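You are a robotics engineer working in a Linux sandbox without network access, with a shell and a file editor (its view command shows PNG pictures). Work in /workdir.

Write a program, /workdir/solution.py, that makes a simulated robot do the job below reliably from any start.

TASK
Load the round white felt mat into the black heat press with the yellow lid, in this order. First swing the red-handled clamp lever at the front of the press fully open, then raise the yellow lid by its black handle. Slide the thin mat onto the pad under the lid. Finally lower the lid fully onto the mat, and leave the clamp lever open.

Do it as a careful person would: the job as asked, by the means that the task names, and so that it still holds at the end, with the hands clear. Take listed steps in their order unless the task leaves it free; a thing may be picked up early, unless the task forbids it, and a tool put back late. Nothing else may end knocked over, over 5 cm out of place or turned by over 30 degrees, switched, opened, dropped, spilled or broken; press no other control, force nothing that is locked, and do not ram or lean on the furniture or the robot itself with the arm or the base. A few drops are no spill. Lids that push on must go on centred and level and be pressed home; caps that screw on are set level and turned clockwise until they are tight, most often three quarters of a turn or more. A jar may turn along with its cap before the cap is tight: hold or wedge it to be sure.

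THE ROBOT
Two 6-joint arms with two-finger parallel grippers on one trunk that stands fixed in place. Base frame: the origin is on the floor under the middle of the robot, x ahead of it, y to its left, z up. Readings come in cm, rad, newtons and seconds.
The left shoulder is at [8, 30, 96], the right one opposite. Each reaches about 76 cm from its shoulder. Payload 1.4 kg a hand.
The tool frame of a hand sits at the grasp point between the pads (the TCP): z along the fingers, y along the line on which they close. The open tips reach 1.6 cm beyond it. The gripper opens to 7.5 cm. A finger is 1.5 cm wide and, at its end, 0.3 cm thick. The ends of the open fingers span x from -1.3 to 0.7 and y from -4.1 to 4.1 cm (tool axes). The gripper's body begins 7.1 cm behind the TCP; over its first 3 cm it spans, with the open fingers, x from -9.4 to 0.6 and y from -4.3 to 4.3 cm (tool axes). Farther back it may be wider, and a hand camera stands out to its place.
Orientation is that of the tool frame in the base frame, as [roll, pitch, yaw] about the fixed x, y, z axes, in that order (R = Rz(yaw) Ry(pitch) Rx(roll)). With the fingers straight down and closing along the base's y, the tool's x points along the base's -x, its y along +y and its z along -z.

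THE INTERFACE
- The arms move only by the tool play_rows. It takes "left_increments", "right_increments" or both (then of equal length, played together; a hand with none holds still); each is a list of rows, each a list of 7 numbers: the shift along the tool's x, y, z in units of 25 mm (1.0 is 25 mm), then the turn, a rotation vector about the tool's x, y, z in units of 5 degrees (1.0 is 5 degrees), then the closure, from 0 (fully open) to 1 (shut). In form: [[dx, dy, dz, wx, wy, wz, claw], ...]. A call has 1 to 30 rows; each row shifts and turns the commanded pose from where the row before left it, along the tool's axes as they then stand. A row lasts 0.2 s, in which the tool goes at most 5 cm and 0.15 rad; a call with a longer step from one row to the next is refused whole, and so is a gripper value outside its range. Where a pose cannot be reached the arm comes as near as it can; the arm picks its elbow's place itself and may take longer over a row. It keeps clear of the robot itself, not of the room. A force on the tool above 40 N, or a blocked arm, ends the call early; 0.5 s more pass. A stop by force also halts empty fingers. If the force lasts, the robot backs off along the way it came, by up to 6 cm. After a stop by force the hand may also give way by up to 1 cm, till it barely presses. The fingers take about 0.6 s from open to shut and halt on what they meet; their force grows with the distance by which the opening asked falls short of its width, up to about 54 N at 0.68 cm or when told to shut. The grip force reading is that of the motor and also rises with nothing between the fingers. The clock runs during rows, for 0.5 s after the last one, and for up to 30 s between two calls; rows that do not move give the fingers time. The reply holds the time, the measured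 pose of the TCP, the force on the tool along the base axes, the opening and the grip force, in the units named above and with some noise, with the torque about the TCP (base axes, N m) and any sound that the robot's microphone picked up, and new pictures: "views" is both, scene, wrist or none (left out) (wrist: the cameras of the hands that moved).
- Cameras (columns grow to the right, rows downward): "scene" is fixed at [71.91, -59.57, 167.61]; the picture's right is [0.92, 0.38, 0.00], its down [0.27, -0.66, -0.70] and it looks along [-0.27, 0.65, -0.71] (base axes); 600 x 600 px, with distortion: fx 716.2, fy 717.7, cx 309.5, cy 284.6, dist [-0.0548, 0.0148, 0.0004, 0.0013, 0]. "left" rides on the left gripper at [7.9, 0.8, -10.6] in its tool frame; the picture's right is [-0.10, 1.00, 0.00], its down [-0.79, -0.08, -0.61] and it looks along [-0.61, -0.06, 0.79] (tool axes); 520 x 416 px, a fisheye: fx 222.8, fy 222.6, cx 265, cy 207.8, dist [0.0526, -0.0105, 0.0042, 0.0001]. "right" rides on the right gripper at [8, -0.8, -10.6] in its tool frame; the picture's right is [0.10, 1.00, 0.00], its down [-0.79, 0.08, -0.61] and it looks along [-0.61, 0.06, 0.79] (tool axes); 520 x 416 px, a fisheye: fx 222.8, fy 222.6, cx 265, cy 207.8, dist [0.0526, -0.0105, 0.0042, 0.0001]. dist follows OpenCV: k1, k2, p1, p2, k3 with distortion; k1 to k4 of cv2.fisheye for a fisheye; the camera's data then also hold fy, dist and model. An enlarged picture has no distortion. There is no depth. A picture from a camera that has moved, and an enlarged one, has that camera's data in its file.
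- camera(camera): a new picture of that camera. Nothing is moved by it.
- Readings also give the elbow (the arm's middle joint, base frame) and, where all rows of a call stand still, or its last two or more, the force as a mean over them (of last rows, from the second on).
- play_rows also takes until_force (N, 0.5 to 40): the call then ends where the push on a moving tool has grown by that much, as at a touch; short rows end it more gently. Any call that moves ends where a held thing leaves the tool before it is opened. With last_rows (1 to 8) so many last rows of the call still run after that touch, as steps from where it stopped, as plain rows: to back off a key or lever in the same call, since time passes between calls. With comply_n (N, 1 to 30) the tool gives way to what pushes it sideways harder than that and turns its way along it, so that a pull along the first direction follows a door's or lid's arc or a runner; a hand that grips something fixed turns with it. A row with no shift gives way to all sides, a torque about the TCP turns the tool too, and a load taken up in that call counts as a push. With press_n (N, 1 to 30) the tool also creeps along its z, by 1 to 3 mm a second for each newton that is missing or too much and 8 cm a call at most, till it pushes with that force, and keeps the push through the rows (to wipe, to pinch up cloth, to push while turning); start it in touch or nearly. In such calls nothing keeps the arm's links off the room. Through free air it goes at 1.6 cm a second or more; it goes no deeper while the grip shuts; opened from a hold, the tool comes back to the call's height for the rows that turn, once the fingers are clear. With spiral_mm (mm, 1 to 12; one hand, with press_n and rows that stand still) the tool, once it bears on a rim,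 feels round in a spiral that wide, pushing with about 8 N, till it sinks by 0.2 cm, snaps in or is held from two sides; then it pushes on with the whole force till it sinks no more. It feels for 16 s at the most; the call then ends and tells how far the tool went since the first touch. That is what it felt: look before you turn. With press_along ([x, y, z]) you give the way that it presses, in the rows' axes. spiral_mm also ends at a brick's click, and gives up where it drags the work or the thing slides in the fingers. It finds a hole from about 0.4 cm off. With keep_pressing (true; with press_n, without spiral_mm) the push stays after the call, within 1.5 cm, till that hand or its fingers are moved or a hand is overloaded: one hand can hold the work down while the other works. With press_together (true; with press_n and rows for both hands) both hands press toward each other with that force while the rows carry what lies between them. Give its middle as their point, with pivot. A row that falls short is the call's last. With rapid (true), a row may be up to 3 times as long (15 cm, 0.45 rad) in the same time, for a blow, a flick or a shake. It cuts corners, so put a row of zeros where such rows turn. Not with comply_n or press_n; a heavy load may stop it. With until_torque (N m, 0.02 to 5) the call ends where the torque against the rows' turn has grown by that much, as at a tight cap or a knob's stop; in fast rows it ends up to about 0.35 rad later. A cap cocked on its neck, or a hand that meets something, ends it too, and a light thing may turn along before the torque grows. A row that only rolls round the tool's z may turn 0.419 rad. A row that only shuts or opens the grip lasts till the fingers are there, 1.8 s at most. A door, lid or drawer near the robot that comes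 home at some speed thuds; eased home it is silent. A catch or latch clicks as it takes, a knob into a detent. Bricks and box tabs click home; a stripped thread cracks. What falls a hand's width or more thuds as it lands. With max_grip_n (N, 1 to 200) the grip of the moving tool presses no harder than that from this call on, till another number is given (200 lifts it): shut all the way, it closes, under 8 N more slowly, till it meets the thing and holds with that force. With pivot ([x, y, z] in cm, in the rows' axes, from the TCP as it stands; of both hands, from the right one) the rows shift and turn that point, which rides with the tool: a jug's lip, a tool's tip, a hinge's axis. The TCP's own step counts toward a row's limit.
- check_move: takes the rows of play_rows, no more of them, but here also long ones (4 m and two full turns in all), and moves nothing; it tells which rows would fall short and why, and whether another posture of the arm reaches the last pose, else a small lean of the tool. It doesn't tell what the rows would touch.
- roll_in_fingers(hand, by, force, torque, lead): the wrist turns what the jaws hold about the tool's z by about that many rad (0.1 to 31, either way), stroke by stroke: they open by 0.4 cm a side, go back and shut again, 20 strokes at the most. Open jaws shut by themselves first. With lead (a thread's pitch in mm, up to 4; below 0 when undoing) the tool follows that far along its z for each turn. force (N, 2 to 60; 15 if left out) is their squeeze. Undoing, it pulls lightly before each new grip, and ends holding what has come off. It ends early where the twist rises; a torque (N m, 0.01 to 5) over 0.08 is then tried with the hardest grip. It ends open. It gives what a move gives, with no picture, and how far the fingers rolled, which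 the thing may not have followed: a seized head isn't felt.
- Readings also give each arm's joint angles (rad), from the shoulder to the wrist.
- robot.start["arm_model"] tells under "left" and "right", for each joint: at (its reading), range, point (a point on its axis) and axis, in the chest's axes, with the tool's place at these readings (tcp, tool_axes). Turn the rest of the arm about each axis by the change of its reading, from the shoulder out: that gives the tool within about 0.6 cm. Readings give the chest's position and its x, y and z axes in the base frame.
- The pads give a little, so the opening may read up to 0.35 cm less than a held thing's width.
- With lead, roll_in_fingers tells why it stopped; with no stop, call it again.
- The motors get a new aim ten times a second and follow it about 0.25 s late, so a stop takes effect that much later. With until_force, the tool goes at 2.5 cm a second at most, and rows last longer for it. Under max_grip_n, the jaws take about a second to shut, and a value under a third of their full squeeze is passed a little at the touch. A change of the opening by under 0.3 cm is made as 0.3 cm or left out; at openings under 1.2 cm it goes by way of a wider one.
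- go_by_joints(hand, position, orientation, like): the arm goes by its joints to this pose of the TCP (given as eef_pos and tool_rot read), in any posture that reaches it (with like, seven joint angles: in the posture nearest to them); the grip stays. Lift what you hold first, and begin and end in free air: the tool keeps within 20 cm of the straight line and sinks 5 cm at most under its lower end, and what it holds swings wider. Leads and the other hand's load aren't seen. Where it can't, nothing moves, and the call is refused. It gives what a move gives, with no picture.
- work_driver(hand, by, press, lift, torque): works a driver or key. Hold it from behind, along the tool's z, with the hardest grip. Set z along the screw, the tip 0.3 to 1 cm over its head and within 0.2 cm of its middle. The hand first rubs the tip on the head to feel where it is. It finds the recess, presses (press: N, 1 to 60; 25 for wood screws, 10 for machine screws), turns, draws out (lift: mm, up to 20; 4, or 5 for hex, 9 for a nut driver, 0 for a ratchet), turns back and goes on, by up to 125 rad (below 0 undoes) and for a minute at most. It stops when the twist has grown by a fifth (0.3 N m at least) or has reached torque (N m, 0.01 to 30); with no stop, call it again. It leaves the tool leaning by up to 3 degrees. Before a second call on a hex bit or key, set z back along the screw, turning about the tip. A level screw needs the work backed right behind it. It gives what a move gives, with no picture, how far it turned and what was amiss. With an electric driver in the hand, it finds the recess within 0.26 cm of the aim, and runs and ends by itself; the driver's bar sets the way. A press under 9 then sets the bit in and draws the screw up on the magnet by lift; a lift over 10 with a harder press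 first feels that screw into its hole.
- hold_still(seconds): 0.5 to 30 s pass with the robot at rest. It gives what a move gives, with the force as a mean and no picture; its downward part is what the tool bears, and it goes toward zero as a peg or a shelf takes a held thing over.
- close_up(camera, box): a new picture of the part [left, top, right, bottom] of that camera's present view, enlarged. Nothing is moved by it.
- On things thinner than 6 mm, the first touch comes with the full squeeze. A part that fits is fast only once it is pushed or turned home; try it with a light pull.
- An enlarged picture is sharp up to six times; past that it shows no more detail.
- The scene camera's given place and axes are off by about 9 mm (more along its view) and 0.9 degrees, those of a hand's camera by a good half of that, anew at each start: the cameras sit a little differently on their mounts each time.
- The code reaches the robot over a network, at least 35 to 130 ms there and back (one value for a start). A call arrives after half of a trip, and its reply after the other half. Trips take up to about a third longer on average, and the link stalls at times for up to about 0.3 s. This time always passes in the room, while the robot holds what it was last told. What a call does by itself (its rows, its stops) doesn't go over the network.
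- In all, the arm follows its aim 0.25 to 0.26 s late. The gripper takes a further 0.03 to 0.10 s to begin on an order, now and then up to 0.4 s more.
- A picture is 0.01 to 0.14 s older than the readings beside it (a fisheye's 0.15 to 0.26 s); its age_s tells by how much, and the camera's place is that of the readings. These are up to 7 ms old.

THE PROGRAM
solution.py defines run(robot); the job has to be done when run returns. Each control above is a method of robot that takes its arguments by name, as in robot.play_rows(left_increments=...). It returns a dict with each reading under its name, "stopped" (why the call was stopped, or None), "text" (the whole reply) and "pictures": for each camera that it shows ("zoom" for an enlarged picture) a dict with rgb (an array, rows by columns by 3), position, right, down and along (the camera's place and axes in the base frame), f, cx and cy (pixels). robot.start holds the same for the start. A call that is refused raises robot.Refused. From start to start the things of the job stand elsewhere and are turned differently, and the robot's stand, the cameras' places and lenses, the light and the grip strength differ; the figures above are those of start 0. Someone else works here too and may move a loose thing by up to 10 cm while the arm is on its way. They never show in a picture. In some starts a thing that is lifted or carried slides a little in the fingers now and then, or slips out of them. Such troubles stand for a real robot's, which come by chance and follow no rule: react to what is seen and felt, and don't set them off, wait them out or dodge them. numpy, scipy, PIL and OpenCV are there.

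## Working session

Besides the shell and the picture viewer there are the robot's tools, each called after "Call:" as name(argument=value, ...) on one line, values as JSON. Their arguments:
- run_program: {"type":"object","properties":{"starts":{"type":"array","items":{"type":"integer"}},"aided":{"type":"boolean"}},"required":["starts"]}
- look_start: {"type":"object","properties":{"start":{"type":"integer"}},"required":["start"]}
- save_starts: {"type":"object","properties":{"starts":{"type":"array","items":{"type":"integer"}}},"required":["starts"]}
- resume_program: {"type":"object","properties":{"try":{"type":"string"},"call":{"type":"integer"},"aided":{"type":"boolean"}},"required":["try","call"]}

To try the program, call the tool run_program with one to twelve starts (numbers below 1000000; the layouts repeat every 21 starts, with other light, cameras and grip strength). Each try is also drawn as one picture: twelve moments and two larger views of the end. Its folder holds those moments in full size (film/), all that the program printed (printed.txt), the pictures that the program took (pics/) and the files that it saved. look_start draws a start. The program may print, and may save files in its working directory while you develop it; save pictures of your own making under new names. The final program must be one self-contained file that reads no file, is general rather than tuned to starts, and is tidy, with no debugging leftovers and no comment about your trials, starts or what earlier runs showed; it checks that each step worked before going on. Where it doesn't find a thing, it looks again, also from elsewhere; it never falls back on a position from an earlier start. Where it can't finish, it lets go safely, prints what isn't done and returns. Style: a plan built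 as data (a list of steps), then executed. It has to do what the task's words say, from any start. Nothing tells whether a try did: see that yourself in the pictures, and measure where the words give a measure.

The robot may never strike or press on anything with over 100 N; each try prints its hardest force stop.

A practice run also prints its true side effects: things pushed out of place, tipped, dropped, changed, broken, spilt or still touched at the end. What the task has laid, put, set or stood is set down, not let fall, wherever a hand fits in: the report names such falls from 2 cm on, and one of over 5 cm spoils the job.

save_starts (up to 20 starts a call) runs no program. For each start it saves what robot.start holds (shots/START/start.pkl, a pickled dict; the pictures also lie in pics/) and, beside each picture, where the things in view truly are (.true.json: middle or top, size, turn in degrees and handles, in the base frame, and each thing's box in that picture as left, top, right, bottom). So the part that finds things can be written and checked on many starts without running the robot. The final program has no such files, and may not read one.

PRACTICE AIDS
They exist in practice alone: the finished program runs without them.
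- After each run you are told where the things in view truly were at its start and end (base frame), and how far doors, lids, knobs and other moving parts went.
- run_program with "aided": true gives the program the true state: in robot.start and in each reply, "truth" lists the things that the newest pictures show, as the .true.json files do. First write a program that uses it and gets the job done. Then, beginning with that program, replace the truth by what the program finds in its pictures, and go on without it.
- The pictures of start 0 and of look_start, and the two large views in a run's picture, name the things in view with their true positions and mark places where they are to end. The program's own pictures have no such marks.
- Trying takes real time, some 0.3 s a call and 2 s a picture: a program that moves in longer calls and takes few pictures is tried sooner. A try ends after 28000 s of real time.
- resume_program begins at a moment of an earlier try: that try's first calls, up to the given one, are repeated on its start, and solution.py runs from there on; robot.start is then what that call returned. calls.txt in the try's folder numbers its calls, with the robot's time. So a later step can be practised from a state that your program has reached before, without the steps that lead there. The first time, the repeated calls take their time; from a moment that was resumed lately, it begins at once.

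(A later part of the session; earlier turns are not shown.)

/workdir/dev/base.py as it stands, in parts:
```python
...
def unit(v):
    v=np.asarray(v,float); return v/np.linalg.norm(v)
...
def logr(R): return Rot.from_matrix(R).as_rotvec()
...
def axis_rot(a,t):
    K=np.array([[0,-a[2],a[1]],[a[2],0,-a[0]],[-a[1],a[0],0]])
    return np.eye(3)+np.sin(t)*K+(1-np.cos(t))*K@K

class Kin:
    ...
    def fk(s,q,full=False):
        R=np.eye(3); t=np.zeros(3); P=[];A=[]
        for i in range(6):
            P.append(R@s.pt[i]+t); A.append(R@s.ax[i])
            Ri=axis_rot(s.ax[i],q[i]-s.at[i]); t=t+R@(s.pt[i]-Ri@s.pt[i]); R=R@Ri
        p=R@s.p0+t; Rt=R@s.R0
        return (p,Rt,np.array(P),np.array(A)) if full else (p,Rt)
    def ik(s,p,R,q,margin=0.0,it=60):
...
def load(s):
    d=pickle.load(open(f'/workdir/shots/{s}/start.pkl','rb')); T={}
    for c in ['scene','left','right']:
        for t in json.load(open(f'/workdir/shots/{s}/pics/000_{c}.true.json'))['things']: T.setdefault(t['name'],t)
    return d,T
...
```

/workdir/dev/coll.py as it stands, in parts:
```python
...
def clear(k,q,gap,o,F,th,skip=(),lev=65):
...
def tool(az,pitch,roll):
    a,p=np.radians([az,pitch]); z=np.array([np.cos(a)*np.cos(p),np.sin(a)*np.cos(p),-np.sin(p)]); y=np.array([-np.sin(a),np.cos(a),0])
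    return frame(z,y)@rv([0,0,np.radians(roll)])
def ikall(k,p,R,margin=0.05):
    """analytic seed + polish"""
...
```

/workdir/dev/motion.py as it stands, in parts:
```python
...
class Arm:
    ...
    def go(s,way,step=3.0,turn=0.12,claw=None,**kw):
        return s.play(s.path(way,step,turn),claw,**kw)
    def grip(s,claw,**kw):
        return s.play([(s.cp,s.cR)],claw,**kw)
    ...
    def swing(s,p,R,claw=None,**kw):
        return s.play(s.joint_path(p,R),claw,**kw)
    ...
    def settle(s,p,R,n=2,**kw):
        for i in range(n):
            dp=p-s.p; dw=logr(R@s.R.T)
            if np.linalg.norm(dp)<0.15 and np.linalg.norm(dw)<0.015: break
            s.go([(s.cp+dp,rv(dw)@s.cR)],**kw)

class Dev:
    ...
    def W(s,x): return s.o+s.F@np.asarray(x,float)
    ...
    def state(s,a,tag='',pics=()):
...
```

```bash
cd /workdir; cat dev/coll.py; cat dev/e8.py; cat dev/mk.sh; cat dev/mont.py
```

```text
from base import *
def sd_box(X,lo,hi):
    lo=np.array(lo,float);hi=np.array(hi,float); d=np.abs(X-(lo+hi)/2)-(hi-lo)/2
    return np.linalg.norm(np.maximum(d,0),axis=1)+np.minimum(d.max(1),0)
def sd_cap(X,a,b,r):
    a=np.array(a,float);b=np.array(b,float); t=np.clip((X-a)@(b-a)/((b-a)@(b-a)),0,1)
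    return np.linalg.norm(X-a-t[:,None]*(b-a),axis=1)-r
def hand_pts(gap):
    out=[]
    for z,xl in ((1.6,-0.8),(0.3,-1.4),(-1,-2.1),(-2,-2.8),(-3,-3.8),(-4.3,-5.3),(-5.4,-7.8),(-6.4,-9.4)):
        t=0.3+(1.6-z)*0.21
        for x in np.linspace(xl,0.6,max(2,int((0.6-xl)/1.3)+1)):
            for s in(-1,1):
                out+=[[x,s*(gap/2+t),z,0],[x,s*gap/2,z,0]]
    nf=len(out)
    for x in np.linspace(-8.9,0.1,5):
        for y in (-4,-2,0,2,4):
            for z in (-7.6,-9.6): out.append([x,y,z,0.5])
    for z in (-11,-14,-17): out.append([-4.35,0,z,3.0])
    for t in np.linspace(0,1,5): out.append([-1+9.4*t,0,-14+3*t,0.7 if t<1 else 1.9])
    return np.array(out),nf
def arm_pts(k,q,gap):
    p,R,P,A=k.fk(q,True); H,nf=hand_pts(gap)
    X=np.c_[H[:,:3]@R.T+p,H[:,3]]
    w=p+R@[-4.35,0,-16.7]; up=unit(P[4]-w)
    more=[[*(w+up*4.7),3.8],[*P[3],3.8],[*((P[3]+w)/2+up*3),3]]+[[*(P[2]+(P[3]-P[2])*t),3.5] for t in np.linspace(0,1,6)]
    return np.vstack([X,more]),nf
def scene(X,th,lev=65):
    r=axis_rot([0,1,0],np.radians(th)); Y=(X-[14,0,12])@r+[14,0,12]
    t=np.radians(11.8+lev); d=np.array([-np.sin(t),0,np.cos(t)]); pv=np.array([-12.8,0,7])
    rad=np.hypot(X[:,1]-30,X[:,2]-26.5)
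    cage=np.maximum(rad-13.5,np.abs(X[:,0]-14.8)-6.0*np.clip(1-(rad/14.2)**2,0.0,1)**.5)
    return dict(table=sd_box(X,[-22.1,-25,-3],[35,48,0]),base=sd_box(X,[-14,-12.5,0],[20,12.5,6.1]),pad=sd_box(X,[-10,-10,0],[10,10,7.2]),
      block=sd_box(X,[14.7,-6,0],[19.7,6,16]),lid=sd_box(Y,[-10.7,-10.7,7.5],[10.7,10.7,11.3]),tongue=sd_box(Y,[-14.7,-1.4,8.6],[-10,1.4,10.8]),
      bar=sd_cap(Y,[-8,-8,17.2],[-8,8,17.2],1.1),postL=sd_cap(Y,[-8,8,11],[-8,8,17.2],1.1),postR=sd_cap(Y,[-8,-8,11],[-8,-8,17.2],1.1),
      lever=sd_cap(X,pv,pv+13.3*d,1.1),bail=sd_cap(X,pv,pv+4*d,2.6),knob=sd_box(X,[-16.3,-10.5,2],[-14,-3,5]),
      cage=cage,fanbase=np.maximum(np.hypot(X[:,0]-18.5,X[:,1]-30)-11,X[:,2]-3),dial=sd_cap(X,[11.5,30,0],[11.5,30,3],2.8),stem=sd_cap(X,[18.5,30,0],[18.5,30,20],2),wiper=sd_box(X,[-9,40.7,0],[1,45.3,3]))
def clear(k,q,gap,o,F,th,skip=(),lev=65):
    S,nf=arm_pts(k,q,gap); X=(S[:,:3]-o)@F
    D=scene(X,th,lev); D['beam']=sd_box(S[:,:3],[-8,-42.5,80],[16,42.5,86]); D['sh']=sd_cap(S[:,:3],k.pt[0]-[0,0,4],k.pt[0]+[0,0,5],4.5)
    D['col']=sd_cap(S[:,:3],[0,0,0],[0,0,81],7)
    out={}
    for n,d in D.items():
        d=d-S[:,3]
        if n in skip: d=d[nf:]
        out[n]=d.min()
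    n=min(out,key=out.get); return out[n],n,out
def tool(az,pitch,roll):
    a,p=np.radians([az,pitch]); z=np.array([np.cos(a)*np.cos(p),np.sin(a)*np.cos(p),-np.sin(p)]); y=np.array([-np.sin(a),np.cos(a),0])
    return frame(z,y)@rv([0,0,np.radians(roll)])
def ikall(k,p,R,margin=0.05):
    """analytic seed + polish"""
    w=p+R@[-4.35,0,-16.7]; d=w-k.pt[0]; a=np.arctan2(d[1],d[0]); h=np.array([np.cos(a),np.sin(a),0]); n=np.array([-h[1],h[0],0]); z=R[:,2]
    pitch=np.arctan2(-z[2],z@h); link=h*np.cos(pitch)-np.array([0,0,np.sin(pitch)])
    j=w-7.4*link-k.pt[0]; r=j@h-2; e=j[2]-4.09; L=np.hypot(r,e)
    if L>51.55 or L<3: return None
    q3=np.pi-np.arccos((26.4**2+25.23**2-L*L)/(2*26.4*25.23)); q2=np.arctan2(r,e)-np.arccos((26.4**2+L*L-25.23**2)/(2*26.4*L))
    q4=pitch+np.pi/2-q2-q3; bend=np.arcsin(z@n)
    ax5=np.cross(link,n); sg=k.ax[0][2]
    q=np.array([a*sg,q2,q3-(0.0),q4,np.pi/2,0]); 
    best=None
    q[4]=np.pi/2+bend*np.sign(k.ax[4]@k.R0[:,0])
    Rc=k.fk(q)[1]; q[5]=logr(Rc.T@R)[2]*np.sign(k.ax[5]@k.R0[:,2])
    if (q<k.lim[:,0]-0.1).any() or (q>k.lim[:,1]+0.1).any(): return None
    q,e=k.ik(p,R,q,margin,it=10)
    return q if e<0.1 else None
if __name__=='__main__':
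    d,T=load(0)
    for side in('left','right'):
        k=Kin(d,side); rng=np.random.default_rng(0); ok=0
        for i in range(100):
            q=rng.uniform([-1,0,.4,-1.4,.2,-1.9],[1,1.2,2.4,1.4,2.9,1.9]); p,R=k.fk(q); s=ikall(k,p,R)
            ok+=s is not None and abs(s-q).max()<0.05
        print(side,ok)
HINGE=np.array([14,0,12.])
K=np.array([80,80,80,17,17,14.]); FRIC=np.array([0.8,1,1,.25,.25,.2])
def Ry(d): return axis_rot([0,1,0],np.radians(d))
def run(robot):
    D=Dev(robot,*FR['D']); a=Arm(robot,'right'); st=lambda t,p=():D.state(a,t,p)
    def lp(th,pitch,v=3,back=0,az=-25):
        R=D.F@Ry(pitch)@tool(az,0,90)
        return D.W(lid_pt(th,v))-back*R[:,2],R
    def tang(th):
        t=np.radians(th+13.3); return D.F@[np.sin(t),0,np.cos(t)]
    a.go([(a.cp+D.F@[0,0,10],a.cR)],claw=0.35)
    th=0
    for p0,p1,th1,F in ((76,54,18,30),(66,44,36,29),(56,40,48,26),(48,46,56,22)):
        P=lp(th,p0,back=3.5); a.swing(*P); a.settle(*P); st('pre')
        P=lp(th,p0,back=-0.5); a.go([P],step=1.5); a.settle(*P); st('at',['scene'])
        a.grip(1,max_grip_n=200); st('grip')
        ths=np.linspace(th,th1,25); qs=[]
        for t in ths:
            q,e=a.kin.ik(*lp(t,p0+(p1-p0)*(t-th)/(th1-th),back=-0.5),qs[-1] if qs else a.q,0.03); qs.append(q)
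        dq=np.gradient(qs,np.radians(ths),axis=0); cmd=[]
        for t,q,d in zip(ths,qs,dq):
            pp,RR,Pj,A=a.kin.fk(q,True)
            cmd.append(q+((np.cross(A,pp-Pj)/100)@(F*tang(t))+FRIC*np.tanh(d/0.15))/K)
        ramp=[a.kin.fk(qs[0]+(cmd[0]-qs[0])*g) for g in np.linspace(0,1,13)[1:]]
        for i in range(1,25,8):
            a.go(ramp+[a.kin.fk(q) for q in cmd[i:i+8]],step=3); st('lift %.0f'%ths[i+7],['scene'])
            ramp=[]
            print('    F',np.linalg.norm(a.f).round(1),'tang',(a.f@tang(D.T['heat press lid']['now'])).round(1),'T',D.F.T@a.last['right_torque'],'tau',(cmd[i+7]-a.q)*K)
            if a.last['stopped']: break
        stopped=a.last['stopped']
        a.go([(a.p,a.R)],step=3); st('relax',['scene'])
        a.grip(0.35); a.go([(a.p-3.5*a.R[:,2],a.R)])
        if D.T['heat press lid']['now']<th+3: break
        th=D.T['heat press lid']['now']
#!/bin/bash
cd /workdir; cat dev/base.py dev/motion.py "$@" > solution.py
import sys
from PIL import Image, ImageDraw
def mont(files,out,cols=None,w=None):
    ims=[Image.open(f).convert('RGB') for f in files]
    if w: ims=[i.resize((w,int(i.height*w/i.width)),Image.LANCZOS) for i in ims]
    cols=cols or min(len(ims),3); W=max(i.width for i in ims); H=max(i.height for i in ims)
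    M=Image.new('RGB',(W*cols,H*((len(ims)+cols-1)//cols)))
    for k,(i,f) in enumerate(zip(ims,files)):
        ImageDraw.Draw(i).text((2,2),f.split('/')[-1],fill=(0,255,255)); M.paste(i,((k%cols)*W,(k//cols)*H))
    M.save(out)
if __name__=='__main__':
    mont(sys.argv[3:],'/workdir/m.png',int(sys.argv[1]),int(sys.argv[2]))
```

```bash
cd /workdir; ls runs/021_start9 runs/021_start9/pics runs/019_start9/pics; cat runs/019_start9/printed.txt; cat runs/020_start9/printed.txt; cat runs/021_start9/printed.txt; cat runs/010_start9/printed.txt; cat shots/9/pics/000_scene.true.json | head -150
```

```text
runs/019_start9/pics:
019_right.json
019_right.png
027_scene.json
027_scene.png
030_scene.json
030_scene.png
034_scene.json
034_scene.png
036_scene.json
036_scene.png
038_scene.json
038_scene.png
040_scene.json
040_scene.png
043_scene.json
043_scene.png

runs/021_start9:
calls.txt
film
film.png
log.pkl
pics
printed.txt
solution.py

runs/021_start9/pics:
020_right.json
020_right.png
029_scene.json
029_scene.png
032_scene.json
032_scene.png
034_scene.json
034_scene.png
pre: t=24.7 p=[-9.93  4.95 20.72] cmd=[-9.73  4.94 20.26] dR=[-1.1 -0.3  0.4] gap=4.93 f=[-1.6 -0.1 -1.4] q=[-0.5  -0.01  1.87  0.63  1.73  1.14] | lever=65.0 lid=-0.0  
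at: t=26.8 p=[-7.73  2.78 16.8 ] cmd=[-7.6   2.75 15.69] dR=[-1.2 -0.6  0.3] gap=4.93 f=[-2.1  1.5  0. ] q=[-0.52  0.12  1.89  0.48  1.71  1.11] | lever=65.0 lid=-0.0  
grip: t=28.1 p=[-7.86  2.76 16.56] cmd=[-7.6   2.75 15.69] dR=[-1.9  0.5  1.5] gap=2.18 f=[-1.   0.7  1.2] q=[-0.52  0.12  1.89  0.48  1.72  1.08] | lever=65.0 lid=-0.0  
STOPPED stopped in row 9 (right hand): the arm was blocked; the commanded pose is now the measured 9
load: t=30.9 p=[-7.81  2.94 16.62] cmd=[-7.81  2.94 16.62] dR=[0. 0. 0.] gap=2.18 f=[-0.7  0.  -4.8] q=[-0.52  0.12  1.89  0.48  1.72  1.07] | lever=65.0 lid=0.0  
lift 4: t=38.5 p=[-7.21  3.04 18.52] cmd=[-1.67  1.74 34.25] dR=[ 8.7 28.7  1.3] gap=2.18 f=[ -8.2  -0.9 -31.5] q=[-0.49  0.16  1.74  0.63  1.75  1.07] | lever=65.0 lid=3.4  
    F 32.6 tang -32.5 T [-0.02 -0.04  0.69]
lift 8: t=39.5 p=[-6.74  3.09 20.14] cmd=[-1.06  2.05 34.76] dR=[ 8.1 28.3  1.5] gap=2.18 f=[ -3.4  -2.9 -28.2] q=[-0.47  0.23  1.55  0.82  1.8   1.07] | lever=65.0 lid=7.7  
    F 28.6 tang -27.5 T [-0.03  0.16  0.6 ]
STOPPED stopped in row 2 (right hand): the force on the tool passed its limit at 40 N (the reading 2
lift 12: t=40.5 p=[-7.    2.95 20.  ] cmd=[-7.    2.95 20.  ] dR=[0. 0. 0.] gap=2.18 f=[ 9.3 -4.3  2.8] q=[-0.47  0.27  1.5   0.88  1.81  1.06] | lever=65.0 lid=8.4  
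    F 10.6 tang 6.0 T [0.16 0.41 0.06]
relax: t=41.3 p=[-6.96  3.03 19.89] cmd=[-7.    2.95 20.  ] dR=[0.  0.  0.1] gap=2.18 f=[ 1.6 -1.2 -0.6] q=[-0.47  0.27  1.51  0.87  1.81  1.06] | lever=65.0 lid=8.4  
off: t=43.3 p=[-7.99  5.   23.43] cmd=[-8.21  4.89 23.75] dR=[ 0.3 -0.9  0.1] gap=4.87 f=[ 0.6  0.  -2.9] q=[-0.43  0.19  1.47  0.98  1.82  1.1 ] | lever=65.0 lid=8.4  
pre: t=23.9 p=[-9.95  4.9  20.72] cmd=[-9.53  4.68 20.49] dR=[-0.7  0.1  0.6] gap=4.93 f=[-4.2  0.3 -2.2] q=[-0.49  0.01  1.83  0.68  1.75  1.13] | lever=65.0 lid=-0.0  
at: t=26.0 p=[-7.68  2.75 16.76] cmd=[-7.6   2.81 15.62] dR=[-1.4 -0.6  0.2] gap=4.93 f=[0.9 0.  2.3] q=[-0.52  0.14  1.85  0.53  1.73  1.11] | lever=65.0 lid=-0.0  
grip: t=27.0 p=[-7.94  2.79 16.59] cmd=[-7.6   2.81 15.62] dR=[-2.1  0.4  1.6] gap=2.18 f=[-1.5  1.1  0.5] q=[-0.52  0.14  1.85  0.53  1.73  1.08] | lever=65.0 lid=-0.0  
lift 4: t=31.6 p=[-7.32  3.05 18.37] cmd=[-1.77  1.71 33.39] dR=[ 7.8 27.9  1.2] gap=2.18 f=[ -7.    0.2 -32.6] q=[-0.49  0.17  1.72  0.65  1.77  1.07] | lever=65.0 lid=3.0  
    F 33.3 tang -33.3 T [-0.04 -0.01  0.58]
lift 8: t=33.8 p=[-6.9   3.11 19.7 ] cmd=[-1.17  2.03 34.23] dR=[ 7.4 28.1  1.3] gap=2.18 f=[ -8.8  -0.7 -30.1] q=[-0.47  0.23  1.57  0.8   1.8   1.07] | lever=65.0 lid=6.5  
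    F 31.4 tang -31.3 T [ 0.05 -0.07  0.63]
STOPPED stopped in row 7 (right hand): the force on the tool passed its limit at 40 N (the reading 8
lift 12: t=35.7 p=[-6.92  3.   20.16] cmd=[-6.92  3.   20.16] dR=[0. 0. 0.] gap=2.18 f=[ 3.9 -2.7  2.3] q=[-0.46  0.29  1.46  0.93  1.83  1.06] | lever=65.0 lid=9.0  
    F 5.3 tang 3.6 T [0.15 0.34 0.1 ]
relax: t=36.5 p=[-6.9   3.01 20.12] cmd=[-6.92  3.   20.16] dR=[ 0.1 -0.  -0. ] gap=2.18 f=[ 3.9 -2.7  2.6] q=[-0.46  0.29  1.46  0.93  1.83  1.06] | lever=65.0 lid=9.0  
pre: t=41.4 p=[-9.61  4.9  23.57] cmd=[-9.97  4.83 23.47] dR=[-0.1 -1.3  0.1] gap=4.87 f=[ 0.  -0.2  0. ] q=[-0.53 -0.11  1.94  0.51  1.64  1.17] | lever=65.0 lid=9.0  
at: t=44.2 p=[-6.52  2.75 20.37] cmd=[-6.81  2.41 20.02] dR=[-0.2 -1.6 -0.2] gap=4.87 f=[-4.3  2.7 -2.1] q=[-0.54  0.04  1.93  0.36  1.63  1.17] | lever=65.0 lid=8.9  
grip: t=45.6 p=[-6.87  2.69 20.08] cmd=[-6.81  2.41 20.02] dR=[-1.2 -0.1  1. ] gap=2.21 f=[-4.   2.7 -0.8] q=[-0.55  0.04  1.93  0.38  1.64  1.13] | lever=65.0 lid=8.9  
STOPPED stopped in row 20 (right hand): the arm was blocked; the commanded pose is now the measure 20
lift 15: t=50.7 p=[-6.82  2.86 20.51] cmd=[-6.82  2.86 20.51] dR=[0. 0. 0.] gap=2.18 f=[-0.9  0.2 -5.1] q=[-0.51  0.1   1.79  0.55  1.72  1.09] | lever=65.0 lid=9.6  
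    F 5.2 tang -5.0 T [-0.18 -0.09  0.09]
relax: t=51.5 p=[-6.79  2.88 20.49] cmd=[-6.82  2.86 20.51] dR=[ 0.1 -0.   0. ] gap=2.18 f=[-0.3 -0.3 -1.9] q=[-0.51  0.1   1.79  0.55  1.71  1.09] | lever=65.0 lid=9.6  
pre: t=56.2 p=[-10.05   4.81  23.45] cmd=[-10.61   4.82  22.86] dR=[ 0.4 -1.8 -0.4] gap=4.9 f=[ 2.5 -1.3 -0.7] q=[-0.59 -0.23  2.19  0.2   1.52  1.22] | lever=65.0 lid=9.6  
at: t=59.1 p=[-6.43  2.82 20.58] cmd=[-6.6   2.54 19.93] dR=[ 0.8 -1.7 -0.3] gap=4.9 f=[-2.7 -0.2  1.8] q=[-0.58 -0.04  2.14  0.05  1.53  1.23] | lever=65.0 lid=9.6  
grip: t=60.1 p=[-6.61  2.78 20.25] cmd=[-6.6   2.54 19.93] dR=[-0.6 -0.6  0.7] gap=2.21 f=[-2.5  1.2  0.4] q=[-0.58 -0.04  2.15  0.06  1.54  1.19] | lever=65.0 lid=9.6  
STOPPED stopped in row 20 (right hand): the arm was blocked; the commanded pose is now the measure 20
lift 19: t=65.2 p=[-6.77  2.88 20.41] cmd=[-6.77  2.88 20.41] dR=[0. 0. 0.] gap=2.18 f=[ 0.1 -0.4 -3.3] q=[-0.53  0.02  1.95  0.35  1.65  1.12] | lever=65.0 lid=9.4  
    F 3.3 tang -3.0 T [-0.47 -0.27  0.19]
relax: t=66.0 p=[-6.76  2.88 20.39] cmd=[-6.77  2.88 20.41] dR=[ 0.1 -0.  -0. ] gap=2.18 f=[ 0.4 -0.9 -1.8] q=[-0.53  0.02  1.95  0.35  1.65  1.12] | lever=65.0 lid=9.4  
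pre: t=70.5 p=[-9.88  4.89 23.35] cmd=[-10.36   4.72  23.12] dR=[ 1.6 -1.6 -0.5] gap=4.9 f=[ 2.6 -0.1 -0.7] q=[-0.57 -0.19  2.11  0.3   1.56  1.2 ] | lever=65.0 lid=9.4  
at: t=73.3 p=[-6.43  2.8  20.41] cmd=[-6.62  2.46 20.01] dR=[ 1.8 -1.8 -0.9] gap=4.9 f=[-3.5  1.8 -2. ] q=[-0.57 -0.01  2.07  0.16  1.57  1.2 ] | lever=65.0 lid=9.4  
grip: t=74.3 p=[-6.63  2.73 20.17] cmd=[-6.62  2.46 20.01] dR=[ 0.5 -0.5  0.3] gap=2.21 f=[-3.1  1.3 -0.4] q=[-0.57 -0.01  2.07  0.17  1.57  1.16] | lever=65.0 lid=9.4  
STOPPED stopped in row 20 (right hand): the arm was blocked; the commanded pose is now the measure 20
lift 21: t=79.4 p=[-6.86  2.9  20.4 ] cmd=[-6.86  2.9  20.4 ] dR=[0. 0. 0.] gap=2.21 f=[-0.1 -0.4 -3.7] q=[-0.53  0.05  1.88  0.44  1.66  1.11] | lever=65.0 lid=9.3  
    F 3.7 tang -3.5 T [-0.27 -0.05  0.19]
relax: t=80.2 p=[-6.84  2.9  20.37] cmd=[-6.86  2.9  20.4 ] dR=[ 0.1 -0.  -0. ] gap=2.21 f=[ 0.1 -0.5 -0.9] q=[-0.53  0.05  1.88  0.44  1.66  1.11] | lever=65.0 lid=9.3  
pre: t=24.8 p=[-8.52  4.34 20.34] cmd=[-8.52  4.41 19.76] dR=[-0.9 -0.5  0.6] gap=4.93 f=[-1.4  0.6 -1.1] q=[-0.44  0.26  1.48  1.    1.87  1.13] | lever=65.0 lid=-0.0  
at: t=27.5 p=[-7.86  2.71 16.35] cmd=[-7.83  2.83 15.68] dR=[-1.1 -0.2  0.5] gap=4.93 f=[-3.   1.6 -1.2] q=[-0.47  0.31  1.56  0.86  1.85  1.09] | lever=65.0 lid=-0.0  
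grip: t=28.7 p=[-7.99  2.73 16.31] cmd=[-7.83  2.83 15.68] dR=[-1.6  0.7  2.4] gap=2.16 f=[ 1.1 -0.3  0.8] q=[-0.47  0.31  1.56  0.86  1.85  1.06] | lever=65.0 lid=-0.0  
STOPPED stopped in row 16 (right hand): the arm was blocked; the commanded pose is now the measure 20
lift 6: t=32.4 p=[-7.71  2.92 17.11] cmd=[-7.71  2.92 17.11] dR=[0. 0. 0.] gap=2.16 f=[-1.4 -0.9 -4.2] q=[-0.47  0.29  1.56  0.85  1.84  1.05] | lever=65.0 lid=1.9  
    F 4.5 tang -4.4 T [-0.17 -0.42  0.01] tau [  0.02 -17.85  -7.59  -6.3   -1.86   1.86]
relax: t=33.2 p=[-7.7   2.93 17.08] cmd=[-7.71  2.92 17.11] dR=[0. 0. 0.] gap=2.16 f=[-1.1 -0.7 -1.8] q=[-0.47  0.3   1.56  0.85  1.84  1.05] | lever=65.0 lid=1.9  
f30: t=32.4 p=[-7.1   1.8  16.76] cmd=[-1.45  0.69 32.5 ] dR=[10.7 28.5 -1.8] gap=2.07 f=[ -7.5   2.6 -31.1] q=[-0.58  0.27  1.65  0.69  1.57  0.98] | lever=65.0 lid=1.0 mat=[-2.9 25.8  0.1] tilt=0 size=[17.4, 17.4, 0.3] 
[0.2, 0.0, 0.74] None
f32: t=38.4 p=[-6.91  1.84 17.57] cmd=[-1.14  0.98 34.24] dR=[11.4 30.5 -2.2] gap=2.07 f=[ -4.5   0.6 -31. ] q=[-0.58  0.28  1.6   0.73  1.58  0.98] | lever=65.0 lid=3.0 mat=[-2.9 25.8  0.1] tilt=0 size=[17.4, 17.4, 0.3] 
[0.2, 0.06, 0.66] None
STOPPED stopped in row 10 (right hand): the force on the tool passed its limit at 40 N (the readings are from after the stop); the commanded pose is now the measured one
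f34: t=42.6 p=[-6.98  1.76 18.  ] cmd=[-6.98  1.76 18.  ] dR=[0. 0. 0.] gap=2.1 f=[-10.9   4.  -38.1] q=[-0.58  0.29  1.56  0.79  1.58  0.98] | lever=65.0 lid=5.5 mat=[-2.9 25.8  0.1] tilt=0 size=[17.4, 17.4, 0.3] 
[0.15, 0.23, -0.13] None
STOPPED stopped in row 18 (right hand): the arm was blocked; the commanded pose is now the measured one
f35: t=47.3 p=[-6.89  1.84 18.19] cmd=[-6.89  1.84 18.19] dR=[0. 0. 0.] gap=2.07 f=[ -5.3  -1.9 -33.6] q=[-0.57  0.29  1.55  0.79  1.59  0.98] | lever=65.0 lid=6.0 mat=[-2.9 25.8  0.1] tilt=0 size=[17.4, 17.4, 0.3] 
[0.13, -0.18, -0.08] None
STOPPED stopped in row 11 (right hand): the arm was blocked; the commanded pose is now the measured one
f37: t=50.0 p=[-6.61  1.85 18.95] cmd=[-6.61  1.85 18.95] dR=[0. 0. 0.] gap=2.1 f=[ -7.3  -0.3 -37.3] q=[-0.56  0.29  1.52  0.81  1.6   0.99] | lever=65.0 lid=8.0 mat=[-2.9 25.8  0.1] tilt=0 size=[17.4, 17.4, 0.3] 
[0.13, -0.24, -0.12] None
f-10: t=54.3 p=[-7.06  1.81 17.76] cmd=[-9.96  2.81 14.52] dR=[-3.6 -8.7  0.1] gap=2.07 f=[-0.9  0.1  2.9] q=[-0.57  0.3   1.54  0.81  1.6   0.98] | lever=65.0 lid=5.4 mat=[-2.9 25.8  0.1] tilt=0 size=[17.4, 17.4, 0.3] 
[-0.02, -0.61, 0.07] None
f-20: t=59.5 p=[-8.04  1.77 15.46] cmd=[-13.85   4.18  10.12] dR=[ -7. -16.  -0.] gap=2.07 f=[ 5.6 -2.5 11.6] q=[-0.58  0.34  1.57  0.82  1.61  0.96] | lever=65.0 lid=-0.0 mat=[-2.9 25.8  0.1] tilt=0 size=[17.4, 17.4, 0.3] 
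[0.03, 0.14, 0.03] None
ight_eef_pos: [44.35, -51.21, 95.81]
right_tool_rot: [2.801, 0.276, 1.557]
right_force: [1.5, -1.5, -2.6]
right_torque: [0.1, -0.3, 0.04]
right_finger_gap: 2.07
right_gripper_force: 50.4
right_joint angles: [-0.572, 0.337, 0.0, 1.557, 0.813, 1.611, 0.956]
right_elbow: [15.02, -35.8, 120.9]
right joints allow a turn about the tool's z of: [1.047, -3.142]
chest position: [-0.02, -0.01, 96.0]
chest axes: [[1.0, 0.0, 0.0], [0.0, 1.0, 0.0001], [0.0, -0.0001, 1.0]]
stops so far: 3, the hardest at 40 N
{"time_s": 0.0, "things": [{"name": "heat press clamp lever", "centre": [37.6, -53.0, 95.8], "handles": [[36.8, -53.0, 98.5]], "moves": "turns", "axis": [0.0, -1.0, 0.0], "pivot": [39.2, -53.0, 87.0], "now": -0.0, "shut_open": [0.0, 65.0], "box": [247, 325, 288, 402]}, {"name": "heat press lid", "centre": [51.9, -53.0, 89.9], "handles": [[44.0, -53.0, 97.2]], "moves": "turns", "axis": [0.0, 1.0, 0.0], "pivot": [66.0, -53.0, 92.0], "now": -0.0, "shut_open": [0.0, 65.0], "box": [247, 329, 457, 530]}, {"name": "felt slipmat", "centre": [49.1, -27.2, 80.1], "size": [17.4, 17.4, 0.3], "yaw": 89.0, "tilt": 0, "foot_top_z": [80.0, 80.3], "box": [358, 290, 456, 370]}, {"name": "heat press pad", "top": [52.0, -53.0, 87.2], "size": [20.0, 20.0], "yaw": -90.0}, {"name": "heat press switch", "centre": [36.8, -62.5, 83.1], "handles": [[36.4, -62.5, 83.0]], "moves": "turns", "axis": [0.0, 1.0, 0.0], "pivot": [38.0, -62.5, 83.5], "now": -18.0, "shut_open": [-18.0, 18.0], "box": [225, 440, 233, 447]}, {"name": "heat press temperature knob", "centre": [37.0, -57.5, 83.7], "handles": [[36.9, -57.5, 83.7]], "moves": "turns", "axis": [1.0, 0.0, 0.0], "pivot": [38.0, -57.5, 83.7], "now": -0.0, "shut_open": [-135.0, 135.0], "box": [244, 411, 254, 422]}, {"name": "sprung clamp tongue",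 "centre": [39.5, -53.0, 90.0], "moves": "slides", "axis": [0.0, 0.0, -1.0], "now": 0.22, "shut_open": [0.0, 0.5], "box": [262, 372, 287, 391]}, {"name": "sponge", "centre": [32.0, 54.8, 92.6], "corners": [[27.1, 57.0, 91.3], [28.1, 51.1, 91.3], [36.9, 52.6, 92.7], [35.9, 58.5, 91.3]], "top_z": 94.2, "box": [473, 25, 516, 54]}, {"name": "side plate", "centre": [54.0, 57.8, 92.0], "size": [20.0, 19.7, 2.0], "yaw": 90.0, "tilt": 0, "foot_top_z": [91.0, 93.0], "box": [564, 37, 629, 81]}, {"name": "heat press", "centre": [55.0, -53.0, 88.0], "size": [25.0, 34.0, 16.0], "yaw": -90.0, "tilt": 0, "foot_top_z": [80.0, 96.0], "box": [224, 336, 510, 599]}, {"name": "board wiper", "centre": [48.0, -10.0, 81.5], "size": [10.0, 4.5, 3.0], "yaw": 90.0, "tilt": 0, "foot_top_z": [80.0, 83.0], "box": [419, 236, 462, 285]}, {"name": "top tea unit drawer", "centre": [54.9, 67.5, 78.7], "handles": [[54.9, 43.0, 80.5]], "moves": "slides", "axis": [0.0, -1.0, 0.0], "now": 0.0, "shut_open": [0.0, 47.5], "box": [444, 71, 630, 175]}, {"name": "side plate", "centre": [75.0, 57.8, 92.0], "size": [20.0, 19.7, 2.0], "yaw": 90.0, "tilt": 0, "foot_top_z": [91.0, 93.0]}, {"name": "slice of bread", "centre": [75.1, 57.8, 92.3], "corners": [[70.5, 62.9, 92.0], [70.2, 53.1, 92.3], [80.4, 53.5, 92.7], [80.2, 62.4, 91.9]], "top_z": 92.9}]}
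```

View /workdir/start0/pics/000_scene.png

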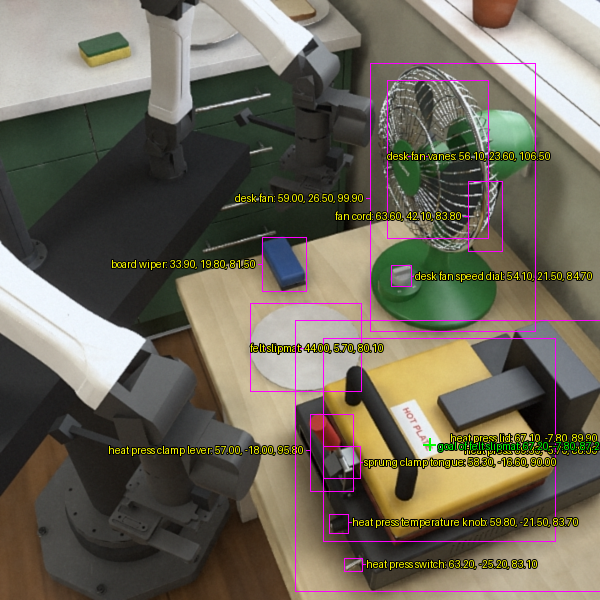

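```bash
cd /workdir/dev; cat > s_post.py <<'E'
from coll import *
import itertools
c45=np.sqrt(.5)
FR={'A':([67.18,-7.82,80],[[c45,-c45,0],[c45,c45,0],[0,0,1]]),'B':([70.7,-4.25,80],[[c45,-c45,0],[c45,c45,0],[0,0,1]]),'C':([67.18,-0.72,80],[[c45,-c45,0],[c45,c45,0],[0,0,1]]),'D':([52,-53,80],np.eye(3))}
K=np.array([80,80,80,17,17,14.])
d,T=load(0); kin={s:Kin(d,s) for s in('left','right')}
def Ry(d): return axis_rot([0,1,0],np.radians(d))
def track(lay,side,pl,Rl,C=1.5,M=6.0,ths=range(0,67,6),skip=('postL','bar','postR')):
    o,F=map(np.array,FR[lay]); k=kin[side]; out=[]
    for th in ths:
        r=Ry(th)@pl; p=o+F@(r+[14,0,12]); R=F@Ry(th)@Rl
        q=ikall(k,p,R)
        if q is None: out.append(None); continue
        pp,RR,P,A=k.fk(q,True); t=np.cross([0,1,0],r); L=np.linalg.norm(t)/100
        f=F@unit(t)*(M-C)/L
        dq=(np.cross(A,pp-P)/100@f+A@F[:,1]*C)/K
        ok=((q+dq>k.lim[:,0]+.02)&(q+dq<k.lim[:,1]-.02)).all()
        pc,Rc=k.fk(q+dq)
        c,n,_=clear(k,q,2.2,o,F,th,skip)
        out.append(dict(q=q,dq=dq,ok=ok,dp=np.linalg.norm(pc-p),dr=np.degrees(np.linalg.norm(logr(Rc@R.T))),c=c,n=n))
    return out
if __name__=='__main__':
  for lay,side in (('D','right'),('A','left'),('B','left'),('C','left')):
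    res=[]
    for az,pitch,roll in itertools.product((-30,-45,-60,-75,-90),(-30,-20,-10,0,10,20,35),(0,180)):
        Rl=tool(az,pitch,roll); pl=np.array([-22,8,2.5])+Rl[:,2]*0.5
        t=track(lay,side,pl,Rl); n=0
        while n<len(t) and t[n] and t[n]['ok'] and t[n]['c']>0.3: n+=1
        if n>=4: 
            t=t[:n]; w=min(t,key=lambda x:x['c']); res.append((n,f"{lay} {side} az{az} p{pitch} r{roll} to {6*(n-1)} clr {w['c']:.1f} {w['n']} dp {max(x['dp'] for x in t):.0f} dr {max(x['dr'] for x in t):.0f} dq {max(abs(x['dq']).max() for x in t):.2f}"))
    for n,s in sorted(res,key=lambda x:-x[0])[:12]: print(s)
E
python3 s_post.py
```

```text
D right az-60 p0 r0 to 54 clr 2.6 lid dp 8 dr 12 dq 0.11
D right az-30 p10 r0 to 48 clr 2.2 lid dp 13 dr 21 dq 0.20
D right az-45 p10 r0 to 48 clr 2.2 lid dp 11 dr 17 dq 0.16
D right az-75 p0 r0 to 48 clr 2.6 lid dp 6 dr 6 dq 0.10
D right az-30 p20 r0 to 42 clr 1.9 lid dp 12 dr 20 dq 0.18
D right az-60 p10 r0 to 42 clr 2.2 lid dp 8 dr 12 dq 0.11
D right az-45 p20 r0 to 36 clr 1.9 lid dp 11 dr 17 dq 0.15
D right az-60 p20 r0 to 36 clr 1.9 lid dp 8 dr 12 dq 0.10
D right az-75 p10 r0 to 36 clr 2.2 lid dp 6 dr 8 dq 0.10
D right az-30 p35 r0 to 30 clr 1.5 lid dp 11 dr 18 dq 0.14
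D right az-45 p35 r0 to 30 clr 1.5 lid dp 10 dr 16 dq 0.12
D right az-75 p20 r0 to 30 clr 1.9 lid dp 7 dr 9 dq 0.11
A left az-75 p0 r0 to 66 clr 0.5 cage dp 21 dr 32 dq 0.28
A left az-60 p-10 r0 to 60 clr 1.3 base dp 20 dr 33 dq 0.27
A left az-60 p0 r0 to 54 clr 2.6 lid dp 20 dr 33 dq 0.26
A left az-75 p10 r0 to 54 clr 2.2 lid dp 21 dr 32 dq 0.26
A left az-90 p0 r0 to 54 clr 0.6 cage dp 20 dr 30 dq 0.27
A left az-90 p10 r0 to 48 clr 1.3 cage dp 21 dr 29 dq 0.26
A left az-90 p20 r0 to 48 clr 0.9 cage dp 20 dr 28 dq 0.24
A left az-45 p0 r0 to 42 clr 1.4 base dp 18 dr 31 dq 0.23
A left az-60 p10 r0 to 42 clr 2.2 lid dp 20 dr 32 dq 0.25
A left az-75 p20 r0 to 42 clr 1.9 lid dp 21 dr 30 dq 0.24
A left az-60 p20 r0 to 36 clr 1.9 lid dp 20 dr 31 dq 0.23
A left az-45 p10 r0 to 30 clr 2.2 lid dp 18 dr 30 dq 0.22
B left az-75 p-10 r0 to 60 clr 0.7 cage dp 21 dr 31 dq 0.27
B left az-75 p0 r0 to 60 clr 1.1 cage dp 21 dr 31 dq 0.27
B left az-60 p-10 r0 to 54 clr 1.3 base dp 20 dr 32 dq 0.27
B left az-90 p-10 r0 to 54 clr 0.5 cage dp 20 dr 28 dq 0.26
B left az-90 p0 r0 to 54 clr 0.6 cage dp 20 dr 28 dq 0.25
B left az-60 p0 r0 to 48 clr 2.6 lid dp 21 dr 32 dq 0.26
B left az-75 p10 r0 to 48 clr 2.2 lid dp 21 dr 31 dq 0.26
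B left az-90 p10 r0 to 48 clr 1.3 cage dp 20 dr 28 dq 0.24
B left az-45 p0 r0 to 36 clr 1.4 base dp 19 dr 31 dq 0.23
B left az-60 p10 r0 to 36 clr 2.2 lid dp 21 dr 32 dq 0.25
B left az-75 p20 r0 to 36 clr 1.9 lid dp 21 dr 29 dq 0.24
B left az-90 p20 r0 to 36 clr 1.9 lid dp 20 dr 27 dq 0.22
C left az-75 p0 r0 to 66 clr 0.5 cage dp 19 dr 30 dq 0.27
C left az-60 p0 r0 to 60 clr 2.5 cage dp 19 dr 31 dq 0.26
C left az-75 p10 r0 to 60 clr 1.8 cage dp 19 dr 30 dq 0.26
C left az-90 p0 r0 to 54 clr 0.6 cage dp 18 dr 27 dq 0.25
C left az-45 p0 r0 to 48 clr 1.4 base dp 18 dr 30 dq 0.23
C left az-60 p10 r0 to 48 clr 2.2 lid dp 19 dr 31 dq 0.25
C left az-75 p20 r0 to 48 clr 1.9 lid dp 19 dr 28 dq 0.24
C left az-90 p10 r0 to 48 clr 1.3 cage dp 18 dr 26 dq 0.24
C left az-90 p20 r0 to 48 clr 0.9 cage dp 18 dr 26 dq 0.22
C left az-45 p10 r0 to 42 clr 2.2 lid dp 18 dr 30 dq 0.22
C left az-60 p20 r0 to 42 clr 1.9 lid dp 19 dr 29 dq 0.23
C left az-30 p0 r0 to 36 clr 1.3 base dp 15 dr 27 dq 0.19
```

```bash
cd /workdir; cat > dev/e9.py <<'E'
HINGE=np.array([14,0,12.])
K=np.array([80,80,80,17,17,14.])
def Ry(d): return axis_rot([0,1,0],np.radians(d))
def run(robot):
    D=Dev(robot,*FR['D']); a=Arm(robot,'right'); st=lambda t,p=():D.state(a,t,p)
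    Rl=tool(-60,0,0); pl=np.array([-22,8,1.8])+Rl[:,2]*1.0
    def lp(th,back=0,up=0):
        return D.W(HINGE+Ry(th)@(pl-back*Rl[:,2]+[0,0,up])),D.F@Ry(th)@Rl
    def cmd(th,M,C,q0):
        p,R=lp(th); q,e=a.kin.ik(p,R,q0,0.03); pp,RR,P,A=a.kin.fk(q,True)
        t=np.cross([0,1,0],Ry(th)@pl); f=D.F@unit(t)*(M-C)/np.linalg.norm(t)*100
        return a.kin.fk(q+(np.cross(A,pp-P)/100@f+A@D.F[:,1]*C)/K)
    a.go([(a.cp+D.F@[0,0,10],a.cR)],claw=0.3)
    a.swing(*lp(0,6,8)); st('over')
    P=lp(0,6,1); a.go([P]); a.settle(*P); st('pre',['right','scene'])
    P=lp(0); a.go([P],step=1.5); a.settle(*P,n=3); st('at',['right'])
    a.grip(1,max_grip_n=200); st('grip',['right'])
    M,C=5.6,1.5
    way=[cmd(0,M*g,C*g,a.q) for g in (.25,.5,.75,1)]
    for th in range(0,54,9):
        way+=[cmd(t,M,C,a.q) for t in np.linspace(th,th+9,10)[1:]]
        a.go(way,step=1.5); way=[]; st('lift %d'%(th+9),['scene'])
        lid=D.T['heat press lid']['now']; p,R=lp(lid)
        print('    F',np.linalg.norm(a.f).round(1),'T',D.F.T@a.last['right_torque'],'slip',D.F.T@(a.p-p),np.degrees(D.F.T@logr(a.R@R.T)).round(1))
        if a.last['stopped']: break
    a.go([(a.p,a.R)],step=3); st('relax',['scene','right'])
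    a.grip(0.3); a.go([(a.p-5*a.R[:,2],a.R)]); st('off',['scene'])
E
dev/mk.sh dev/e9.py
```

```text
(no output)
```

Call:
resume_program(try="008_start9", call=15, aided=true)

```text
start 9: the program ran to its end; ended at 50 s after 31 calls; force stops 0; side effects: none; picture: runs/022_start9/film.png
truly, at the start (base frame, cm): heat press clamp lever middle [37.6, -53.0, 95.8], turned to -0.0 degrees (shut 0.0, open 65.0); heat press lid middle [51.9, -53.0, 89.9], turned to -0.0 degrees (shut 0.0, open 65.0); felt slipmat middle [49.1, -27.2, 80.1], turned 89.0 degrees; heat press pad top [52.0, -53.0, 87.2], turned -90.0 degrees; heat press switch middle [36.8, -62.5, 83.1], turned to -18.0 degrees (shut -18.0, open 18.0); heat press temperature knob middle [37.0, -57.5, 83.7], turned to -0.0 degrees (shut -135.0, open 135.0); sprung clamp tongue middle [39.5, -53.0, 90.0], slid to 0.22 (shut 0.0, open 0.5); sponge middle [32.0, 54.8, 92.6]; side plate middle [54.0, 57.8, 92.0], turned 90.0 degrees; heat press middle [55.0, -53.0, 88.0], turned -90.0 degrees; board wiper middle [48.0, -10.0, 81.5], turned 90.0 degrees; top tea unit drawer middle [54.9, 67.5, 78.7], slid to 0.0 (shut 0.0, open 47.5); side plate middle [75.0, 57.8, 92.0], turned 90.0 degrees; slice of bread middle [75.1, 57.8, 92.3]
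truly, at the end (base frame, cm): heat press clamp lever middle [30.5, -53.0, 89.3], turned to 65.0 degrees (shut 0.0, open 65.0); heat press lid middle [55.2, -53.0, 101.3], turned to 49.1 degrees (shut 0.0, open 65.0); felt slipmat middle [49.1, -27.2, 80.1], turned 89.0 degrees; heat press pad top [52.0, -53.0, 87.2], turned -90.0 degrees; sprung clamp tongue middle [47.3, -53.0, 110.9], slid to -0.0 (shut 0.0, open 0.5); desk fan vanes middle [66.3, -23.0, 106.5], turned to 0.0 degrees (shut 0.0, open 180.0); sponge middle [32.0, 54.8, 92.6]; heat press middle [55.0, -53.0, 88.0], turned -90.0 degrees; side plate middle [54.0, 57.8, 92.0], turned 90.0 degrees; desk fan middle [70.5, -23.0, 99.9], turned -90.0 degrees; desk fan speed dial middle [63.5, -23.0, 84.7], turned to 0.0 degrees (shut 0.0, open 120.0); heat press temperature knob middle [37.1, -57.5, 83.7], turned to -0.0 degrees (shut -135.0, open 135.0); heat press switch middle [36.8, -62.5, 83.1], turned to -18.0 degrees (shut -18.0, open 18.0); board wiper middle [48.0, -10.0, 81.5], turned 90.0 degrees; top tea unit drawer middle [54.9, 67.5, 78.7], slid to 0.0 (shut 0.0, open 47.5); side plate middle [75.0, 57.8, 92.0], turned 90.0 degrees
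truly, parts that move: heat press clamp lever turns from 0 (shut) to 65 (open) degrees: -0 at the start, -0 to 65 on the way, 65 at the end; heat press lid turns from 0 (shut) to 65 (open) degrees: -0 at the start, -0 to 49.1 on the way, 49.1 at the end; heat press switch turns from -18 (shut) to 18 (open) degrees: -18 at the start, -18 to -18 on the way, -18 at the end; heat press temperature knob turns from -135 (shut) to 135 (open) degrees: -0 at the start, -0 to -0 on the way, -0 at the end; sprung clamp tongue slides from 0 (shut) to 5 (open) mm: 2.2 at the start, -0 to 2.2 on the way, -0 at the end; top tea unit drawer slides from 0 (shut) to 475 (open) mm: 0 at the start, 0 to 0 on the way, 0 at the end; desk fan vanes turns from 0 (shut) to 180 (open) degrees: 0 at the start, 0 to 0 on the way, 0 at the end; desk fan speed dial turns from 0 (shut) to 120 (open) degrees: 0 at the start, 0 to 0 on the way, 0 at the end
 22.43] cmd=[-10.5   12.33  21.8 ] dR=[-0.9 -0.6  0.4] gap=5.21 f=[ 0.5 -1.1  3.6] q=[ 0.13 -0.06  2.57 -0.99  2.75 -0.04] | lever=65.0 lid=-0.0  
pre: t=26.1 p=[-10.39  12.31  14.69] cmd=[-10.18  12.52  14.65] dR=[-0.9  0.6  0.2] gap=5.21 f=[ 0.9 -1.5  0.3] q=[ 0.14  0.25  2.65 -1.33  2.75 -0.  ] | lever=65.0 lid=-0.0  
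at: t=29.3 p=[-7.52  7.04 13.72] cmd=[-7.32  7.14 13.25] dR=[-1.1 -0.2  0.5] gap=5.21 f=[-1.5 -0.2  0.7] q=[-0.05  0.36  2.55 -1.35  2.56 -0.  ] | lever=65.0 lid=-0.0  
grip: t=30.8 p=[-7.8   6.86 13.81] cmd=[-7.32  7.14 13.25] dR=[-2.5  2.3 -0.2] gap=2.13 f=[-0.9 -0.3  0.7] q=[-0.05  0.36  2.55 -1.34  2.57 -0.05] | lever=65.0 lid=-0.0  
lift 9: t=34.8 p=[-7.61  7.04 15.7 ] cmd=[-5.22  7.35 23.85] dR=[ 4.6 10.1 -2. ] gap=2.13 f=[ -3.   -0.9 -24.2] q=[-0.05  0.19  2.46 -0.87  2.57  0.03] | lever=65.0 lid=3.7  
    F 24.4 T [ 0.52 -1.63 -0.24] slip [-0.27 -0.09  0.52] [ 1.5  6.2 -0.5]
lift 18: t=37.3 p=[-6.92  7.08 18.76] cmd=[-4.06  7.61 27.34] dR=[ 4.4  9.9 -3.9] gap=2.16 f=[ -9.6   0.4 -20.7] q=[-0.04  0.11  2.27 -0.46  2.6   0.03] | lever=65.0 lid=11.7  
    F 22.8 T [ 0.7  -1.68 -0.22] slip [-0.23 -0.05  0.64] [ 1.4  6.8 -1.6]
lift 27: t=39.7 p=[-5.61  7.14 22.18] cmd=[-2.53  7.88 29.92] dR=[ 3.8  9.5 -4.5] gap=2.16 f=[ -9.2   0.1 -16.4] q=[-0.04  0.12  2.03 -0.08  2.6   0.02] | lever=65.0 lid=21.0  
    F 18.8 T [ 0.49 -1.48 -0.49] slip [-0.18  0.01  0.79] [ 1.2  6.8 -1.5]
lift 36: t=42.1 p=[-3.73  7.14 25.27] cmd=[-0.55  8.16 31.66] dR=[ 2.9  8.6 -5.2] gap=2.16 f=[-16.9   1.  -13.6] q=[-0.04  0.22  1.72  0.28  2.6   0.01] | lever=65.0 lid=30.3  
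    F 21.7 T [ 0.42 -1.4  -0.5 ] slip [-0.08  0.01  0.87] [ 0.8  6.8 -1.5]
lift 45: t=44.5 p=[-1.39  7.2  28.06] cmd=[ 1.87  8.42 32.57] dR=[ 2.1  7.1 -5.6] gap=2.16 f=[-24.7  -2.  -16.5] q=[-0.03  0.4   1.33  0.66  2.61 -0.  ] | lever=65.0 lid=39.7  
    F 29.8 T [ 0.42 -1.46 -0.47] slip [0.   0.07 0.94] [ 0.6  6.7 -1.4]
lift 54: t=47.0 p=[ 1.36  7.25 30.35] cmd=[ 4.62  8.69 32.51] dR=[ 1.2  4.9 -6. ] gap=2.13 f=[-27.   -2.1 -15.2] q=[-0.03  0.71  0.69  1.13  2.61 -0.01] | lever=65.0 lid=49.1  
    F 31.1 T [ 0.29 -1.31 -0.32] slip [0.08 0.12 0.92] [ 0.3  6.6 -1.3]
relax: t=48.0 p=[ 1.14  7.14 30.32] cmd=[ 1.36  7.25 30.35] dR=[ 0.  -0.4 -0.8] gap=2.13 f=[9.1 1.6 5.4] q=[-0.03  0.71  0.7   1.14  2.62  0.01] | lever=65.0 lid=49.1  
off: t=50.0 p=[-0.24 11.86 33.25] cmd=[ 0.03 11.6  32.26] dR=[-0.3 -0.9  0.4] gap=5.24 f=[-5.4 -1.9 -1.7] q=[0.07 0.79 0.41 1.46 2.67 0.15] | lever=65.0 lid=49.1
```

```bash
cd /workdir; ls runs/022_start9/pics | grep png; python3 dev/mont.py 3 500 $(ls runs/022_start9/pics/*_right.png | tail -4) $(ls runs/022_start9/pics/*_scene.png | sed -n '2p;$p')
```

```text
020_right.png
027_right.png
028_scene.png
032_right.png
034_right.png
037_scene.png
039_scene.png
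041_scene.png
043_scene.png
045_scene.png
047_scene.png
049_scene.png
050_right.png
053_scene.png
```

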